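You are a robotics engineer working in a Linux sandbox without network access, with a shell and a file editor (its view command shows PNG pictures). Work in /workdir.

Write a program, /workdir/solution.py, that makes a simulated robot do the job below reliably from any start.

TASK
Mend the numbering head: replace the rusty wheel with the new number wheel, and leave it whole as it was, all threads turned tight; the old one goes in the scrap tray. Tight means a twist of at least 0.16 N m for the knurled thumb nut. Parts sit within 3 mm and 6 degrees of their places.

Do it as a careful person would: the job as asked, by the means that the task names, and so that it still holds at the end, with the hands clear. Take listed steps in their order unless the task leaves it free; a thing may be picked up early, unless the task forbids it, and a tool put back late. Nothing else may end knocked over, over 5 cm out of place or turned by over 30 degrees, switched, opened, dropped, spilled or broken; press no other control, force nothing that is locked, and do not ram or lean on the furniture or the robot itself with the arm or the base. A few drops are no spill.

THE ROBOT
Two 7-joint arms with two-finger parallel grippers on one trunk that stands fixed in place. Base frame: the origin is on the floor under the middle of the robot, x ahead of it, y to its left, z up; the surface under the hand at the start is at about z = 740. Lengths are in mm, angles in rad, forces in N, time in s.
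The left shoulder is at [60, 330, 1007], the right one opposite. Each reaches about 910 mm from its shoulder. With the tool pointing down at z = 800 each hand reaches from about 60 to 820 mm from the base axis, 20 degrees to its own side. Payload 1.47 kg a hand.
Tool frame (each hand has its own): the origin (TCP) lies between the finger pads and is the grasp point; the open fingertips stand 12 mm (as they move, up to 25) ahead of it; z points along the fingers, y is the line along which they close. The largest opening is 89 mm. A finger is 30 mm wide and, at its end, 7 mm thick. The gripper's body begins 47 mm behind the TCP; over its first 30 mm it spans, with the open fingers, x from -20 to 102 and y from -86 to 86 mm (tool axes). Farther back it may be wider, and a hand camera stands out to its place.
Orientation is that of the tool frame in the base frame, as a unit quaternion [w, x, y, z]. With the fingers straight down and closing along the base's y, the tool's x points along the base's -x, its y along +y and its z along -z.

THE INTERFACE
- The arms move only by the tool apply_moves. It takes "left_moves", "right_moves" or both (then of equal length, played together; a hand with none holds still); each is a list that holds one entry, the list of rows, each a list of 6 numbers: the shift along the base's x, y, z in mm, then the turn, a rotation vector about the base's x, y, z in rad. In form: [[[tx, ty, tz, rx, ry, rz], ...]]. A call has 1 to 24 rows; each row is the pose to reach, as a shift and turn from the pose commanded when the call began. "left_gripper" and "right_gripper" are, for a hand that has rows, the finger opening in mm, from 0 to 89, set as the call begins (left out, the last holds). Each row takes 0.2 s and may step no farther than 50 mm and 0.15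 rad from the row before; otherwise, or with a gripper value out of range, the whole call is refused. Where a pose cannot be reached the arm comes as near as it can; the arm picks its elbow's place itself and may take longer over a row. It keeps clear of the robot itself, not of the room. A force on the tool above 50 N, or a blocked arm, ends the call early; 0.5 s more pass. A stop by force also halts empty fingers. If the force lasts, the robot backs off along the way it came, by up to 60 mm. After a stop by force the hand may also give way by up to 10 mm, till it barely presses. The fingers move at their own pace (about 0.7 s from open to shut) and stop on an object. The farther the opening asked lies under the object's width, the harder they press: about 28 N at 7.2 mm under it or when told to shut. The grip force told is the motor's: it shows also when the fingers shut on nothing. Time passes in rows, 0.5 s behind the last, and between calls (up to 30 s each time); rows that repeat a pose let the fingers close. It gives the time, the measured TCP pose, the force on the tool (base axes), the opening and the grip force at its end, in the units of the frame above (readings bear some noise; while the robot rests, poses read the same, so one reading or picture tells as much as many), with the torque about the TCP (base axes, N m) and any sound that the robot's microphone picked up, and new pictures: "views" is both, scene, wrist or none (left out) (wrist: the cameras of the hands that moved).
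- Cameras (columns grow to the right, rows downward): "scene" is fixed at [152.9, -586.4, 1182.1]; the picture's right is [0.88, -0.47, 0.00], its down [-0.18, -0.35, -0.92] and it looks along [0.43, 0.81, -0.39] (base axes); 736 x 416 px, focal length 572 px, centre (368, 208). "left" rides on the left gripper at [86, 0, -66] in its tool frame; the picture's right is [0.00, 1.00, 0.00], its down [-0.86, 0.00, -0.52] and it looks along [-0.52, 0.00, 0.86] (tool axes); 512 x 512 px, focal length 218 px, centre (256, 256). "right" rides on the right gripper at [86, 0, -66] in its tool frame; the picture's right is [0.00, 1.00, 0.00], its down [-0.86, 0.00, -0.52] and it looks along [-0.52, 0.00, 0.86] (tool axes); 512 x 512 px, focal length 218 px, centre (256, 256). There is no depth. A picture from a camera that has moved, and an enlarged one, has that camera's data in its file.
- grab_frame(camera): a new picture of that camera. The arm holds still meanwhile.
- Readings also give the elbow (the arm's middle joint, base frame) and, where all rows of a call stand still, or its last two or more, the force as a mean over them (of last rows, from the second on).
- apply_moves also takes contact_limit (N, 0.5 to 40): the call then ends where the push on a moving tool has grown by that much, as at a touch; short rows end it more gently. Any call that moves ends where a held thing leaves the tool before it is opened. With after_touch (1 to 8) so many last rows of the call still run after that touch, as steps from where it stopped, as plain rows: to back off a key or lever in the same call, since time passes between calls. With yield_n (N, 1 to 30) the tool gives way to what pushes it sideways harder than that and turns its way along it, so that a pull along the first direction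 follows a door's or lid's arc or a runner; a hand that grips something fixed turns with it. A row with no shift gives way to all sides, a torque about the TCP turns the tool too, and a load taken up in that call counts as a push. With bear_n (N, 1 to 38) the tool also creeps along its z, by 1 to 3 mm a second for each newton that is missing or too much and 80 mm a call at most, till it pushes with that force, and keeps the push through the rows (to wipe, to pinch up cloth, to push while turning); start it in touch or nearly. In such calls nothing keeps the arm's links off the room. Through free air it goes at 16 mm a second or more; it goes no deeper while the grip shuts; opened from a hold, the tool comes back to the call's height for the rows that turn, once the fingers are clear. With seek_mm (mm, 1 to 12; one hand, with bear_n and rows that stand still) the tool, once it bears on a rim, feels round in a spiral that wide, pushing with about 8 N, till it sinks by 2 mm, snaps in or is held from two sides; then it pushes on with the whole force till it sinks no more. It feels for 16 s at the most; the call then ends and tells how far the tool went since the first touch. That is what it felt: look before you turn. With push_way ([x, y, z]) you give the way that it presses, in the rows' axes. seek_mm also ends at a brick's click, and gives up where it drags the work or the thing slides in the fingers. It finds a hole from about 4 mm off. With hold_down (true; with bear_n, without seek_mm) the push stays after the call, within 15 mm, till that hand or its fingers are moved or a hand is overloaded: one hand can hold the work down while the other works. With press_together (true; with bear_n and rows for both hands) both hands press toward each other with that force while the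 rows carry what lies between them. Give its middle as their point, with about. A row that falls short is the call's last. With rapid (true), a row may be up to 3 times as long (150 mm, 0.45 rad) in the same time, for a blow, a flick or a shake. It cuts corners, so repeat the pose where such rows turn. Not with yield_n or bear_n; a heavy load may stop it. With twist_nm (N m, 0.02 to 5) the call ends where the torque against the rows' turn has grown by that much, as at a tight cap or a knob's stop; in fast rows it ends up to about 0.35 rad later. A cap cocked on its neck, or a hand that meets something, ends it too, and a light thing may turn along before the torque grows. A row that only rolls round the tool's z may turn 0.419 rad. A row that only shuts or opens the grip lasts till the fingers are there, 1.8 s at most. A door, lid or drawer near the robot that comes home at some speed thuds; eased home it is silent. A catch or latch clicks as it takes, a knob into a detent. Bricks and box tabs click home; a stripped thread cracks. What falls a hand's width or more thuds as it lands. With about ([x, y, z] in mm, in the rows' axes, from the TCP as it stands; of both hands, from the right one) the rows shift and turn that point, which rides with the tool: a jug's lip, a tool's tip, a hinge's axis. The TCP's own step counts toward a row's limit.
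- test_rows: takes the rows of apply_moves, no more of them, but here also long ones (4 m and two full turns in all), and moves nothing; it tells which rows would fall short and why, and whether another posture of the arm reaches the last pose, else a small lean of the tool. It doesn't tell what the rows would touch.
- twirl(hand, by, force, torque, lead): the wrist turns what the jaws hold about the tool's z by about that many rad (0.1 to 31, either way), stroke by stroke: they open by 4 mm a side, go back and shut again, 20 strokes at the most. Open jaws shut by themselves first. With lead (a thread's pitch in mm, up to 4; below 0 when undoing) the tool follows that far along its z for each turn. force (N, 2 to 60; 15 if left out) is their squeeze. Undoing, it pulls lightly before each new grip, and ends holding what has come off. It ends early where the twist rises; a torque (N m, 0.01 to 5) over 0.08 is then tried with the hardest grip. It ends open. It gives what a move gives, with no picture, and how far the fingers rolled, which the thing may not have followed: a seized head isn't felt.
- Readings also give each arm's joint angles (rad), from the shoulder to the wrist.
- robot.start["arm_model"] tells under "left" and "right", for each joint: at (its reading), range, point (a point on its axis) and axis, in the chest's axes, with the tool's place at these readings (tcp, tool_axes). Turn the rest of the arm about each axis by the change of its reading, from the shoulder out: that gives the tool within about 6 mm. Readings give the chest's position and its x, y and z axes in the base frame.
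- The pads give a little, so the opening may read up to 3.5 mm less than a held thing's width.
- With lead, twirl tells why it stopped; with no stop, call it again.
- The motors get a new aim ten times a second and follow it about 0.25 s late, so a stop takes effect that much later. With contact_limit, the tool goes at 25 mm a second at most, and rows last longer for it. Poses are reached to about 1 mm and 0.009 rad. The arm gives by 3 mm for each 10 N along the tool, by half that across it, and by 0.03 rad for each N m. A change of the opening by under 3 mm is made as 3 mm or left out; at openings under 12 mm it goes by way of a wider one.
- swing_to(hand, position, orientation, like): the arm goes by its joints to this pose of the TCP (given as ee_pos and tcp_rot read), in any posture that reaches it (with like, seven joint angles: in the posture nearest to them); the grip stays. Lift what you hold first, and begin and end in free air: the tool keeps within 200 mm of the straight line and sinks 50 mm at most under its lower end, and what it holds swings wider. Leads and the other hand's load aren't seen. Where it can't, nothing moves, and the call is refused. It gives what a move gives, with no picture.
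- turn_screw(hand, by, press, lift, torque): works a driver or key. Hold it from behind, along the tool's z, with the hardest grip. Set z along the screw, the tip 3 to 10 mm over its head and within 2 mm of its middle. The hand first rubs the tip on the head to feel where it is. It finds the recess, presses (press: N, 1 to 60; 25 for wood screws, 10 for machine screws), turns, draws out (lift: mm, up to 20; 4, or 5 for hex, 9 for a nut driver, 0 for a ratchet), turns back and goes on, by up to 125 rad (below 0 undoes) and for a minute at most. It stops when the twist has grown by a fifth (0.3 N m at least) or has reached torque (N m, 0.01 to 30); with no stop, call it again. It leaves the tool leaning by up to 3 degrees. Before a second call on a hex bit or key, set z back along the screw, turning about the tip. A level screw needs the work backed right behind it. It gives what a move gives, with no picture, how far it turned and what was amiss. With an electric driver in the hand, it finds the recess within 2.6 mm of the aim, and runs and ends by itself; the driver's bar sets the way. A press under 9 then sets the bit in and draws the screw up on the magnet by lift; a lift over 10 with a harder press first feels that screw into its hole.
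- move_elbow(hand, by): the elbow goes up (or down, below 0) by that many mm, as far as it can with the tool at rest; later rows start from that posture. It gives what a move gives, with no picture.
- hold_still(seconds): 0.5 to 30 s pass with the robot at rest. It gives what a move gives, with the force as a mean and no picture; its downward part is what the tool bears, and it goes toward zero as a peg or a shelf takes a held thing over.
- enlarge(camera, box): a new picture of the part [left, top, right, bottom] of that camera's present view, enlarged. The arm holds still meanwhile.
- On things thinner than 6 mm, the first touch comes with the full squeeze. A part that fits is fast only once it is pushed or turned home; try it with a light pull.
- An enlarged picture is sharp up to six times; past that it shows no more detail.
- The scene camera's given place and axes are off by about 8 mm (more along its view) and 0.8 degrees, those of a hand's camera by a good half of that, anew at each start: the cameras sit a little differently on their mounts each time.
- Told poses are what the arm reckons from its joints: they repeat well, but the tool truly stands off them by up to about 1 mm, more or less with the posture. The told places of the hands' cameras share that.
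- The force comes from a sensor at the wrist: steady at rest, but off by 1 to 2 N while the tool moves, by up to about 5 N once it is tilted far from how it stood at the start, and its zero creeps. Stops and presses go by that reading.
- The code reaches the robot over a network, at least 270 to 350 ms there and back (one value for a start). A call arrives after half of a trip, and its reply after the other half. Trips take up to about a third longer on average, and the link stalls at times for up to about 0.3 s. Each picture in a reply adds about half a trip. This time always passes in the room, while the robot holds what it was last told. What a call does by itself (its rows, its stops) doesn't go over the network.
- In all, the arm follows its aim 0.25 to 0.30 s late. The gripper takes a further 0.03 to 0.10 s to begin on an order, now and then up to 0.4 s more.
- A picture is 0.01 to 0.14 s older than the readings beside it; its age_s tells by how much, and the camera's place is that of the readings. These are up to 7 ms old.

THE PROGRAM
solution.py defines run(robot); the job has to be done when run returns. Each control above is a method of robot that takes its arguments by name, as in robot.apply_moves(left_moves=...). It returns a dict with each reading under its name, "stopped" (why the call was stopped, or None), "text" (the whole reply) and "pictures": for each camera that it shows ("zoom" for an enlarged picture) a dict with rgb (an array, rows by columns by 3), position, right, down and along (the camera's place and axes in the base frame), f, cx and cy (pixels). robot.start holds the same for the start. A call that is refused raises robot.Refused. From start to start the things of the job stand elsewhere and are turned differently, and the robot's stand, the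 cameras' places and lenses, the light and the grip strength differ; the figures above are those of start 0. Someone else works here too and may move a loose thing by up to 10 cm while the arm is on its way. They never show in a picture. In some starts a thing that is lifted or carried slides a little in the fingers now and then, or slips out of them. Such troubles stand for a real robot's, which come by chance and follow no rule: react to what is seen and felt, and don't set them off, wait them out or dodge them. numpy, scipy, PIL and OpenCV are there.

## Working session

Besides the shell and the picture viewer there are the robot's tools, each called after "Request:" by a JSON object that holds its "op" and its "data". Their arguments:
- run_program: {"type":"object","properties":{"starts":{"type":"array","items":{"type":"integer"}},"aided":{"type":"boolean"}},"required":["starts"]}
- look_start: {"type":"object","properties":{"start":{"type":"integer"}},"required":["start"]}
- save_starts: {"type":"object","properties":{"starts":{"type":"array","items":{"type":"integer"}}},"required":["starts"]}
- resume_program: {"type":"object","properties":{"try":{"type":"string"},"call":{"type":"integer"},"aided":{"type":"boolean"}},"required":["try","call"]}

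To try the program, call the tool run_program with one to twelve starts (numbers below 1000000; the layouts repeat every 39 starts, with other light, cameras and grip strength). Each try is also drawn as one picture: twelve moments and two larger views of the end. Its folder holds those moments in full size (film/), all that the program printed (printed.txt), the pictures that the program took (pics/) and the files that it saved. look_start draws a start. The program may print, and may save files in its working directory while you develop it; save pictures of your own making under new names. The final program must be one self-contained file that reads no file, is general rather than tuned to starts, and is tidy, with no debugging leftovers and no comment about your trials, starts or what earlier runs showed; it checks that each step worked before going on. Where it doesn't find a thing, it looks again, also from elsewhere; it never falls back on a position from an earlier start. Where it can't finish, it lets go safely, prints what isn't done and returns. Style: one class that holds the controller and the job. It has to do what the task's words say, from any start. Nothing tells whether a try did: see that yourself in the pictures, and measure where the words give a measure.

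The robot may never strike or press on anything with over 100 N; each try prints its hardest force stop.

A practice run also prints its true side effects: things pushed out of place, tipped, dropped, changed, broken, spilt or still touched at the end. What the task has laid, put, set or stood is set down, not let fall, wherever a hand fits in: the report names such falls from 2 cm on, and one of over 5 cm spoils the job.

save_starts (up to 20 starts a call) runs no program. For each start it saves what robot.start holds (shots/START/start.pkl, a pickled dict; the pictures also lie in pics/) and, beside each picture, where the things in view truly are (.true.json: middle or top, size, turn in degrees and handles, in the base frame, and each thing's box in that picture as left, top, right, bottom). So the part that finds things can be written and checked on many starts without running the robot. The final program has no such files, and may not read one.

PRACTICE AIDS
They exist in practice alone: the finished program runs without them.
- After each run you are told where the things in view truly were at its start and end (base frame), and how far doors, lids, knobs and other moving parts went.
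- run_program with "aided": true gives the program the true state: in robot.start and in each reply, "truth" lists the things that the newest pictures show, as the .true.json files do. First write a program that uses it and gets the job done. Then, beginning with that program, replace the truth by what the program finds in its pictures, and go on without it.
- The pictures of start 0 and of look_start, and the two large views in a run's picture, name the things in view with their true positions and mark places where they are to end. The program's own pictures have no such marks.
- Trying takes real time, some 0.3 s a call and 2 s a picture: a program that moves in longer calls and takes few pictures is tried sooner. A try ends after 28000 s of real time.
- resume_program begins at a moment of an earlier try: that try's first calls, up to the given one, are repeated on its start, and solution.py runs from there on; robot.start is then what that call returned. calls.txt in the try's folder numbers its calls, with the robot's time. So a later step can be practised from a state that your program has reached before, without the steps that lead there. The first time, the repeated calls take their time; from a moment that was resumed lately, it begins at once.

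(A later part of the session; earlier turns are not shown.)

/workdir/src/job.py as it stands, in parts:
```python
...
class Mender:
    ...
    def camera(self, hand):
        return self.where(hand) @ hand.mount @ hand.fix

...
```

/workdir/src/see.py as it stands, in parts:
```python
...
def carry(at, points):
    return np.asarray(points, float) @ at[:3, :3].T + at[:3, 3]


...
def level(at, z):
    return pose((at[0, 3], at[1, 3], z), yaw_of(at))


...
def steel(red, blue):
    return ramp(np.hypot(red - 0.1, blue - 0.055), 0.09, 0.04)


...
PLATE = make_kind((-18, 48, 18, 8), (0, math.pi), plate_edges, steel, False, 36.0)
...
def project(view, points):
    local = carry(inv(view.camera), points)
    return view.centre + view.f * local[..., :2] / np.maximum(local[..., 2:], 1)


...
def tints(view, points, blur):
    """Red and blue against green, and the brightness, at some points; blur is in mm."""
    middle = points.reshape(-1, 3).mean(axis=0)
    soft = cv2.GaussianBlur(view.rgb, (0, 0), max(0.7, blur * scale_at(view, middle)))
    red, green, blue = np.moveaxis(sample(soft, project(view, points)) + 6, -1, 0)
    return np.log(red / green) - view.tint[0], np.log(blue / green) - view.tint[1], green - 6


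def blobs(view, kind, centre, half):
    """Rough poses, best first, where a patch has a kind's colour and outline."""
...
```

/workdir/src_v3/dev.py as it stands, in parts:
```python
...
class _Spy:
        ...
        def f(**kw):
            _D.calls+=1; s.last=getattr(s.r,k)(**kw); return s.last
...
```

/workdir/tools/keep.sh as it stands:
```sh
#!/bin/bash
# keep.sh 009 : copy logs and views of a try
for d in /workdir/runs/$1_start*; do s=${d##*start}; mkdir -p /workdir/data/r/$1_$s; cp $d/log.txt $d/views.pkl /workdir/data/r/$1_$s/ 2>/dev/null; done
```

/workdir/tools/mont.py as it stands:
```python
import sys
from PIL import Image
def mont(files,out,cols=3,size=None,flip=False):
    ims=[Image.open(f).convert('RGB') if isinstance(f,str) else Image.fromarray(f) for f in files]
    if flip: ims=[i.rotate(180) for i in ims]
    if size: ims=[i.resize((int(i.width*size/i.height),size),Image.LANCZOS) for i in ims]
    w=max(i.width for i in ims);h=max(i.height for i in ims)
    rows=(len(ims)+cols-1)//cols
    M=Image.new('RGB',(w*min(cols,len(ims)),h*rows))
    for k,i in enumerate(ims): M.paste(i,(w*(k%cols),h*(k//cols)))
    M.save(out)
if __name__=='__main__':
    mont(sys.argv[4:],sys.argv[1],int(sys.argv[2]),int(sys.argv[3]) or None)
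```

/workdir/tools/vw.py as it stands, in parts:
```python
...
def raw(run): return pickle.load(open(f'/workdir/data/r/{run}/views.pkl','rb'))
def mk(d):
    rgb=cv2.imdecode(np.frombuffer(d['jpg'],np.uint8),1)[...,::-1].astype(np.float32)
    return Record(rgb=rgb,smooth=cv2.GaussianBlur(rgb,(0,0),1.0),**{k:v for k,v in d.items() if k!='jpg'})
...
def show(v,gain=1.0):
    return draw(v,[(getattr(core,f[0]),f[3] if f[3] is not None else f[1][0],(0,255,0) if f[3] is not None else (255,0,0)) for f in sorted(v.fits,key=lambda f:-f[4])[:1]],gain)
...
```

Request:
{"op": "run_program", "data": {"starts": [3,7,12,19,25,34], "aided": true}}

```text
start 3: the program ran to its end; ended at 1193 s after 574 calls; force stops 0; side effects: none; picture: runs/030_start3/film.png
truly, at the start (base frame, mm): numbering head stand middle [574.0, -139.0, 796.0], turned -124.0 degrees; number wheel middle [567.0, -135.0, 778.0], turned -124.0 degrees; number wheel middle [567.0, -135.0, 790.0], turned -124.0 degrees; number wheel middle [567.0, -135.0, 802.0], turned -124.0 degrees; new number wheel middle [618.0, -388.0, 746.0], turned -147.0 degrees; number wheel middle [567.0, -135.0, 826.0], turned -124.0 degrees; end plate middle [580.0, -143.0, 836.0], turned -124.0 degrees; knurled thumb nut middle [567.0, -135.0, 849.0], turned -124.0 degrees; rusty wheel middle [567.0, -135.0, 814.0], turned -124.0 degrees; scrap top [635.0, 99.0, 744.0], turned -76.0 degrees; scrap tray middle [635.0, 99.0, 751.0], turned -76.0 degrees
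truly, at the end (base frame, mm): numbering head stand middle [574.0, -139.0, 796.0], turned -124.0 degrees; number wheel middle [567.0, -135.0, 778.0], turned -124.0 degrees; number wheel middle [568.0, -135.0, 790.0], turned -124.0 degrees; number wheel middle [568.0, -135.0, 802.0], turned -124.0 degrees; new number wheel middle [567.0, -135.0, 814.0], turned -124.0 degrees; number wheel middle [568.0, -135.0, 826.0], turned -124.0 degrees; end plate middle [581.0, -144.0, 849.0], turned -122.0 degrees; knurled thumb nut middle [487.0, -264.0, 748.0], turned -64.0 degrees; rusty wheel middle [628.0, 98.0, 750.0], turned -93.0 degrees; scrap top [635.0, 99.0, 744.0], turned -76.0 degrees
new: 25,122,5/0 0,0,73/0 65,-208,19/90 num: -1,-0,85/0 -1,-0,85/0 None end: 35,-39,33/11 16,0,108/18 Stopped: the end plate is nowhere to be seen. Not done: put the head together and tighten the nut.

start 7: the program ran to its end; ended at 1422 s after 710 calls; force stops 0; side effects: none; picture: runs/030_start7/film.png
truly, at the start (base frame, mm): numbering head stand middle [685.0, 60.0, 796.0], turned -69.0 degrees; number wheel middle [677.0, 57.0, 778.0], turned -69.0 degrees; number wheel middle [677.0, 57.0, 790.0], turned -69.0 degrees; number wheel middle [677.0, 57.0, 802.0], turned -69.0 degrees; new number wheel middle [701.0, -168.0, 746.0], turned 129.0 degrees; number wheel middle [677.0, 57.0, 826.0], turned -69.0 degrees; end plate middle [691.0, 62.0, 836.0], turned -69.0 degrees; knurled thumb nut middle [677.0, 57.0, 849.0], turned -69.0 degrees; rusty wheel middle [677.0, 57.0, 814.0], turned -69.0 degrees; scrap top [663.0, 236.0, 744.0], turned -84.0 degrees; scrap tray middle [663.0, 236.0, 751.0], turned -84.0 degrees
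truly, at the end (base frame, mm): numbering head stand middle [685.0, 60.0, 796.0], turned -69.0 degrees; number wheel middle [677.0, 57.0, 778.0], turned -69.0 degrees; number wheel middle [677.0, 57.0, 790.0], turned -69.0 degrees; number wheel middle [677.0, 57.0, 802.0], turned -69.0 degrees; new number wheel middle [677.0, 57.0, 814.0], turned -69.0 degrees; number wheel middle [677.0, 56.0, 826.0], turned -69.0 degrees; end plate middle [690.0, 65.0, 845.0], turned 120.0 degrees; knurled thumb nut middle [538.0, -3.0, 748.0], turned -18.0 degrees; rusty wheel middle [666.0, 238.0, 750.0], turned -73.0 degrees; scrap top [663.0, 238.0, 744.0], turned -85.0 degrees
new: 29,106,17/127 -36,-26,34/157 -48,-98,5/0 num: -1,-0,85/0 22,50,29/180 -1,-0,85/0 end: 15,86,19/153 14,3,104/168 Stopped: the end plate is nowhere to be seen. Not done: put the head together and tighten the nut.

start 12: the program ran to its end; ended at 1203 s after 583 calls; force stops 0; side effects: none; picture: runs/030_start12/film.png
truly, at the start (base frame, mm): numbering head stand middle [548.0, -62.0, 796.0], turned -163.0 degrees; number wheel middle [546.0, -54.0, 778.0], turned -163.0 degrees; number wheel middle [546.0, -54.0, 790.0], turned -163.0 degrees; number wheel middle [546.0, -54.0, 802.0], turned -163.0 degrees; new number wheel middle [633.0, -316.0, 746.0], turned 26.0 degrees; number wheel middle [546.0, -54.0, 826.0], turned -163.0 degrees; end plate middle [551.0, -68.0, 836.0], turned -163.0 degrees; knurled thumb nut middle [546.0, -54.0, 849.0], turned -163.0 degrees; rusty wheel middle [546.0, -54.0, 814.0], turned -163.0 degrees; scrap top [705.0, 140.0, 744.0], turned -100.0 degrees; scrap tray middle [705.0, 140.0, 751.0], turned -100.0 degrees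; numbering head leaflet middle [856.0, -297.0, 873.0], turned -109.0 degrees
truly, at the end (base frame, mm): numbering head stand middle [548.0, -62.0, 796.0], turned -163.0 degrees; number wheel middle [546.0, -54.0, 778.0], turned -163.0 degrees; number wheel middle [546.0, -54.0, 790.0], turned -163.0 degrees; number wheel middle [546.0, -54.0, 802.0], turned -163.0 degrees; new number wheel middle [546.0, -54.0, 814.0], turned -163.0 degrees; number wheel middle [546.0, -54.0, 826.0], turned -163.0 degrees; end plate middle [456.0, -161.0, 758.0], turned -168.0 degrees; knurled thumb nut middle [491.0, 87.0, 748.0], turned -89.0 degrees; rusty wheel middle [708.0, 141.0, 750.0], turned 164.0 degrees; scrap top [705.0, 140.0, 744.0], turned -100.0 degrees
new: 52,-39,35/14 -12,125,6/0 1,-0,74/0 num: -90,10,6/0 51,91,6/0 None end: Stopped: the end plate is nowhere to be seen. Not done: put the head together and tighten the nut.

start 19: the program ran to its end; ended at 1298 s after 619 calls; force stops 0; side effects: none; picture: runs/030_start19/film.png
truly, at the start (base frame, mm): numbering head stand middle [611.0, -26.0, 796.0], turned -66.0 degrees; number wheel middle [604.0, -29.0, 778.0], turned -66.0 degrees; number wheel middle [604.0, -29.0, 790.0], turned -66.0 degrees; number wheel middle [604.0, -29.0, 802.0], turned -66.0 degrees; new number wheel middle [633.0, -236.0, 746.0], turned 123.0 degrees; number wheel middle [604.0, -29.0, 826.0], turned -66.0 degrees; end plate middle [618.0, -23.0, 836.0], turned -66.0 degrees; knurled thumb nut middle [604.0, -29.0, 849.0], turned -66.0 degrees; rusty wheel middle [604.0, -29.0, 814.0], turned -66.0 degrees; scrap top [589.0, 184.0, 744.0], turned -88.0 degrees; scrap tray middle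 [589.0, 184.0, 751.0], turned -88.0 degrees
truly, at the end (base frame, mm): numbering head stand middle [611.0, -26.0, 796.0], turned -67.0 degrees; number wheel middle [603.0, -30.0, 778.0], turned -67.0 degrees; number wheel middle [603.0, -30.0, 790.0], turned -67.0 degrees; number wheel middle [603.0, -30.0, 802.0], turned -67.0 degrees; new number wheel middle [604.0, -30.0, 814.0], turned -70.0 degrees; number wheel middle [604.0, -30.0, 826.0], turned -67.0 degrees; end plate middle [618.0, -27.0, 845.0], turned -76.0 degrees; knurled thumb nut middle [468.0, -95.0, 748.0], turned -3.0 degrees; rusty wheel middle [592.0, 184.0, 750.0], turned -72.0 degrees; scrap top [589.0, 184.0, 744.0], turned -88.0 degrees
new: 42,-47,30/0 -19,57,30/180 58,-92,6/0 num: -0,-0,86/0 None -0,0,86/0 end: 15,-3,105/12 Stopped: the end plate is nowhere to be seen. Not done: put the head together and tighten the nut.

start 25: the program ran to its end; ended at 1517 s after 796 calls; force stops 0; side effects: none; picture: runs/030_start25/film.png
truly, at the start (base frame, mm): numbering head stand middle [455.0, -192.0, 796.0], turned -133.0 degrees; number wheel middle [449.0, -187.0, 778.0], turned -133.0 degrees; number wheel middle [449.0, -187.0, 790.0], turned -133.0 degrees; number wheel middle [449.0, -187.0, 802.0], turned -133.0 degrees; new number wheel middle [675.0, -44.0, 746.0], turned -167.0 degrees; number wheel middle [449.0, -187.0, 826.0], turned -133.0 degrees; end plate middle [460.0, -197.0, 836.0], turned -133.0 degrees; knurled thumb nut middle [449.0, -187.0, 849.0], turned -133.0 degrees; rusty wheel middle [449.0, -187.0, 814.0], turned -133.0 degrees; scrap top [560.0, 84.0, 744.0], turned -90.0 degrees; scrap tray middle [560.0, 84.0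, 751.0], turned -90.0 degrees
truly, at the end (base frame, mm): numbering head stand middle [455.0, -192.0, 796.0], turned -133.0 degrees; number wheel middle [449.0, -186.0, 778.0], turned -133.0 degrees; number wheel middle [449.0, -186.0, 790.0], turned -133.0 degrees; number wheel middle [449.0, -186.0, 802.0], turned -133.0 degrees; new number wheel middle [449.0, -186.0, 814.0], turned -132.0 degrees; number wheel middle [449.0, -187.0, 826.0], turned -133.0 degrees; end plate middle [459.0, -197.0, 836.0], turned -133.0 degrees; knurled thumb nut middle [211.0, 276.0, 755.0], turned -48.0 degrees; rusty wheel middle [565.0, 84.0, 750.0], turned -108.0 degrees; scrap top [560.0, 84.0, 744.0], turned -90.0 degrees
new: -14,-87,18/39 -124,59,6/0 0,0,74/0 num: 56,-58,30/0 0,0,86/0 0,0,86/0 end: 12,45,34/10 15,3,106/9 15,2,106/12 thu: 25,-137,8/180 -214,18,8/180 9,17,116/86 Stopped: the hand met something on its way to the thumb nut. Not done: put the head together and tighten the nut.
1237s MET thumb nut; 1256s MET thumb nut; 1276s MET thumb nut; 1292s MET thumb nut; 1310s MET thumb nut; 1330s MET thumb nut; 1345s MET thumb nut; 1365s MET thumb nut; 1389s MET thumb nut; 1404s MET thumb nut; 1422s MET thumb nut; 1441s MET thumb nut; 1455s ME

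start 34: the program ran to its end; ended at 1375 s after 641 calls; force stops 0; side effects: none; picture: runs/030_start34/film.png
truly, at the start (base frame, mm): numbering head stand middle [607.0, 1.0, 796.0], turned -121.0 degrees; number wheel middle [600.0, 5.0, 778.0], turned -121.0 degrees; number wheel middle [600.0, 5.0, 790.0], turned -121.0 degrees; number wheel middle [600.0, 5.0, 802.0], turned -121.0 degrees; new number wheel middle [600.0, -199.0, 746.0], turned 74.0 degrees; number wheel middle [600.0, 5.0, 826.0], turned -121.0 degrees; end plate middle [613.0, -3.0, 836.0], turned -121.0 degrees; knurled thumb nut middle [600.0, 5.0, 849.0], turned -121.0 degrees; rusty wheel middle [600.0, 5.0, 814.0], turned -121.0 degrees; scrap top [658.0, 166.0, 744.0], turned -95.0 degrees; scrap tray middle [658.0, 166.0, 751.0], turned -95.0 degrees; numbering head leaflet middle [835.0, -245.0, 873.0], turned -98.0 degrees
truly, at the end (base frame, mm): numbering head stand middle [607.0, 1.0, 796.0], turned -121.0 degrees; number wheel middle [600.0, 5.0, 778.0], turned -121.0 degrees; number wheel middle [600.0, 5.0, 790.0], turned -121.0 degrees; number wheel middle [600.0, 5.0, 802.0], turned -121.0 degrees; new number wheel middle [601.0, 5.0, 814.0], turned -121.0 degrees; number wheel middle [600.0, 5.0, 826.0], turned -121.0 degrees; end plate middle [613.0, -2.0, 836.0], turned 59.0 degrees; rusty wheel middle [659.0, 168.0, 750.0], turned -155.0 degrees; scrap top [658.0, 166.0, 744.0], turned -95.0 degrees
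new: -0,0,74/0 0,0,74/0 -59,-40,18/123 num: 53,-50,30/0 None 0,0,86/0 end: 15,-1,96/1 40,90,4/180 2,-60,30/170 thu: -327,-310,-680/88 Stopped: the thumb nut is nowhere to be seen. Not done: put the head together and tighten the nut.
```

```bash
cd /workdir; tools/keep.sh 030
for s in 3 7 19; do echo == $s; awk '/DROP end/{n=NR} {L[NR]=$0} END{for(i=n;i<n+9;i++)print L[i]}' data/r/030_$s/log.txt | grep "FIT.*PLATE"; done
echo == 12; awk '/FIND end/{n=NR} {L[NR]=$0} END{for(i=n-4;i<NR;i++)print L[i]}' data/r/030_12/log.txt | grep -A2 "end plate" | sed 's/find>find>search>//' | cut -c1-120 | head -24
echo == 25; tail -45 data/r/030_25/log.txt | grep -v "LOOK\|FIT" | sed -e 's/aim.*F/F/' -e 's/pick_up>pick_up>//' -e 's/ M.* o[0-9.]* j/ j/' | cut -c1-190 | head -14
```

```text
== 3
    FIT p137 PLATE q0.36 n42 None
== 7
    FIT p157 PLATE q0.38 n42 None
== 19
    FIT p131 PLATE q0.39 n42 None
== 12
  !! the end plate slipped from the fingers
490 1000s r cross [502.0 -116.5 904.4 y-71.3 t0.5,0.1] aim[ 0.  -0.3 -0.1] F[0.1 0.7 0.5] M-0.03 o51.3 j0.4,2.1,-1.40 
== FIND end plate real 1494
    BEST l [502.7 -117.4 786.3 y19.1 t0.0,0.0] 13.8
491 1003s r find>find>rest>cross [440.3 -459.5 1080.0 y-55.8 t-0.3,0.0] aim[-0.3 -0.4  0.1] F[0.1 0.3 0.5] M-0.03 o51.3 
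== 25
774 1474s l grip>descend>lower [219.3 284.1 795.8 y-137.5 t0.1,0.1] F[0.1 0.2 0.8] j-1.4,3.2,1.85  left hand out of reach, approached as far as the arm can: row 1 (row 1: joint 2, 4 at its e
775 1475s l grip>descend>lower [219.2 284.0 794.7 y-137.5 t0.1,0.1] F[-0.2 -0.2  0.8] j-1.5,3.2,1.85  left hand out of reach, approached as far as the arm can: row 1 (row 1: joint 2, 4 at it
== SETBACK the hand met something on its way to the thumb nut
== FIND thumb nut real 2091
    BEST l [210.6 277.1 765.0 y42.5 t0.0,0.0] 671.3
776 1477s l find>find>cross>rise [218.7 284.2 904.7 y-137.5 t0.1,0.0] F[-0.2  0.   0.4] j-0.8,2.9,1.96 
777 1482s l find>find>cross [211.1 278.3 904.5 y65.9 t-0.1,-0.3] F[0.  0.1 0.9] j-0.7,3.0,-0.70 
778 1483s l find>find>cross [210.6 276.9 904.9 y42.5 t-0.1,-0.3] F[-0.5  0.1  0.6] j-0.7,3.0,-1.11 
== find None
    BEST l [211.6 274.1 765.0 y42.2 t0.0,0.0] 670.0
781 1488s l cross [211.4 274.2 904.7 y42.1 t-0.1,-0.1] F[0.  0.5 0.4] j-0.7,3.0,-1.11 
782 1493s l descend>lower [212.2 274.0 806.9 y42.1 t-0.1,-0.3] F[-0.2 -0.1  0.4] j-1.3,3.2,-1.22  left hand out of reach, approached as far as the arm can: row 3 (row 3: joint 2, 4 at its en
783 1494s l descend>lower [213.5 274.0 796.8 y42.6 t0.5,0.6] F[0.  0.  0.7] j-1.4,3.2,-1.21 
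    BEST l [211.4 274.6 765.0 y42.2 t0.0,0.0] 670.0
```

```bash
cd /workdir && cat > /tmp/t5.py <<'E'
import sys; sys.path.insert(0,'/workdir/tools')
from vw import *
R=raw('030_12')['views']; P=np.array([456,-161,758.]); ims=[]
for n,d in enumerate(R):
    if n<len(R)-75: continue
    T=[t for t in d['truth'] or [] if t['name']=='end plate' and t['centre'][2]==758]
    if not T: continue
    v=mk(d); p=project(v,P)
    if 'spot' in d['stack']:
        B=blobs(v,PLATE,level(d['hand'],740)[:3,3],1.5*(v.camera[2,3]-740))
        r,b,l=tints(v,P[None,None],1); print(n,'wide',p,[k for k,b_ in enumerate(B) if norm(carry(b_,[15,0,0])[:2]-P[:2])<35],len(B),r,b,l,steel(r,b))
        x,y=np.clip(p,40,472).astype(int); ims.append(v.rgb[y-40:y+40,x-40:x+40].astype(np.uint8))
    elif abs(p-256).max()<150: print(n,'zoom',[round(float(f[4]),2) for f in d['fits']]); ims.append(show(v))
for r,n in (('030_3',137),('030_7',157),('030_19',131)): ims.append(show(mk(raw(r)['views'][n])))
mont(ims,'/workdir/view/a1.png',6,220)
E
python3 /tmp/t5.py
```

```text
150 wide [208.46 177.57] [] 29 [[0.09]] [[0.06]] [[83.31]] [[1.]]
154 wide [100.1  158.87] [] 30 [[0.07]] [[0.04]] [[71.2]] [[1.]]
160 wide [172.53 146.81] [] 30 [[0.09]] [[0.06]] [[81.78]] [[1.]]
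166 wide [45.2  66.74] [] 30 [[0.]] [[0.02]] [[59.77]] [[0.]]
172 wide [-390.4  -540.74] [] 30 [[0.11]] [[0.05]] [[0.]] [[1.]]
178 wide [159.67 208.4 ] [] 30 [[0.09]] [[0.06]] [[74.5]] [[1.]]
184 wide [-1105.56 -1505.19] [] 24 [[0.11]] [[0.05]] [[0.]] [[1.]]
190 wide [ 394.81 -315.73] [] 30 [[0.11]] [[0.05]] [[0.]] [[1.]]
196 wide [218.56 113.69] [] 30 [[0.09]] [[0.07]] [[50.27]] [[1.]]
199 wide [362.75 -65.44] [] 30 [[0.06]] [[0.07]] [[0.]] [[0.96]]
205 wide [163.39 206.85] [] 30 [[0.07]] [[0.03]] [[25.77]] [[0.9]]
211 wide [501.44 -89.83] [] 30 [[0.06]] [[0.07]] [[0.]] [[0.96]]
217 wide [213.83 163.26] [] 30 [[0.05]] [[0.05]] [[32.47]] [[0.82]]
```

View /workdir/view/a1.png

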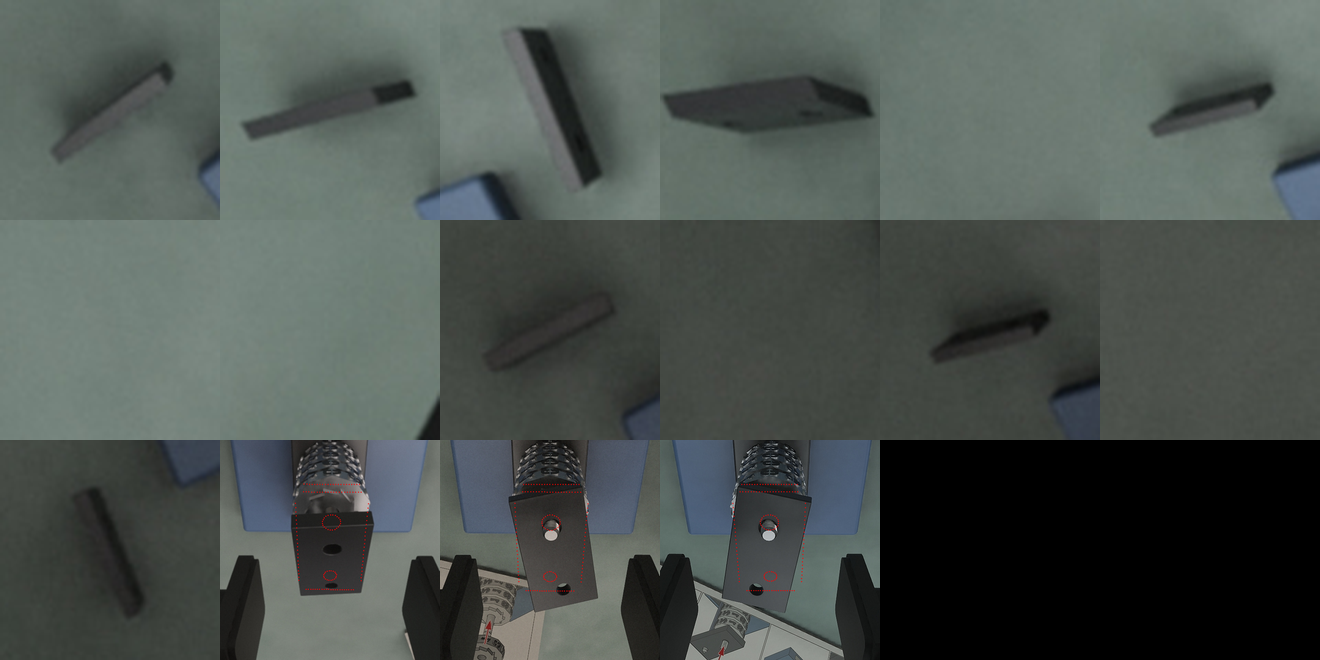

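```bash
cd /workdir && wc -l src/*.py && cat tools/ed.py
```

```text
  1666 src/core.py
    71 src/dev.py
    38 src/exp1.py
    22 src/exp2.py
    44 src/exp3.py
    21 src/exp4.py
  1135 src/job.py
   522 src/see.py
  3519 total
def sub(path, old, new, count=1):
    path='/workdir/src/'+path; s=open(path).read()
    assert s.count(old)>=1, ('missing', old[:70])
    assert count==0 or s.count(old)==count, ('ambiguous', s.count(old), old[:70])
    open(path,'w').write(s.replace(old,new))
def between(path, start, end, new):
    path='/workdir/src/'+path; s=open(path).read()
    assert s.count(start)==1, ('start', s.count(start), start)
    a=s.index(start); b=s.index(end,a+1)
    open(path,'w').write(s[:a]+new+s[b:])
```

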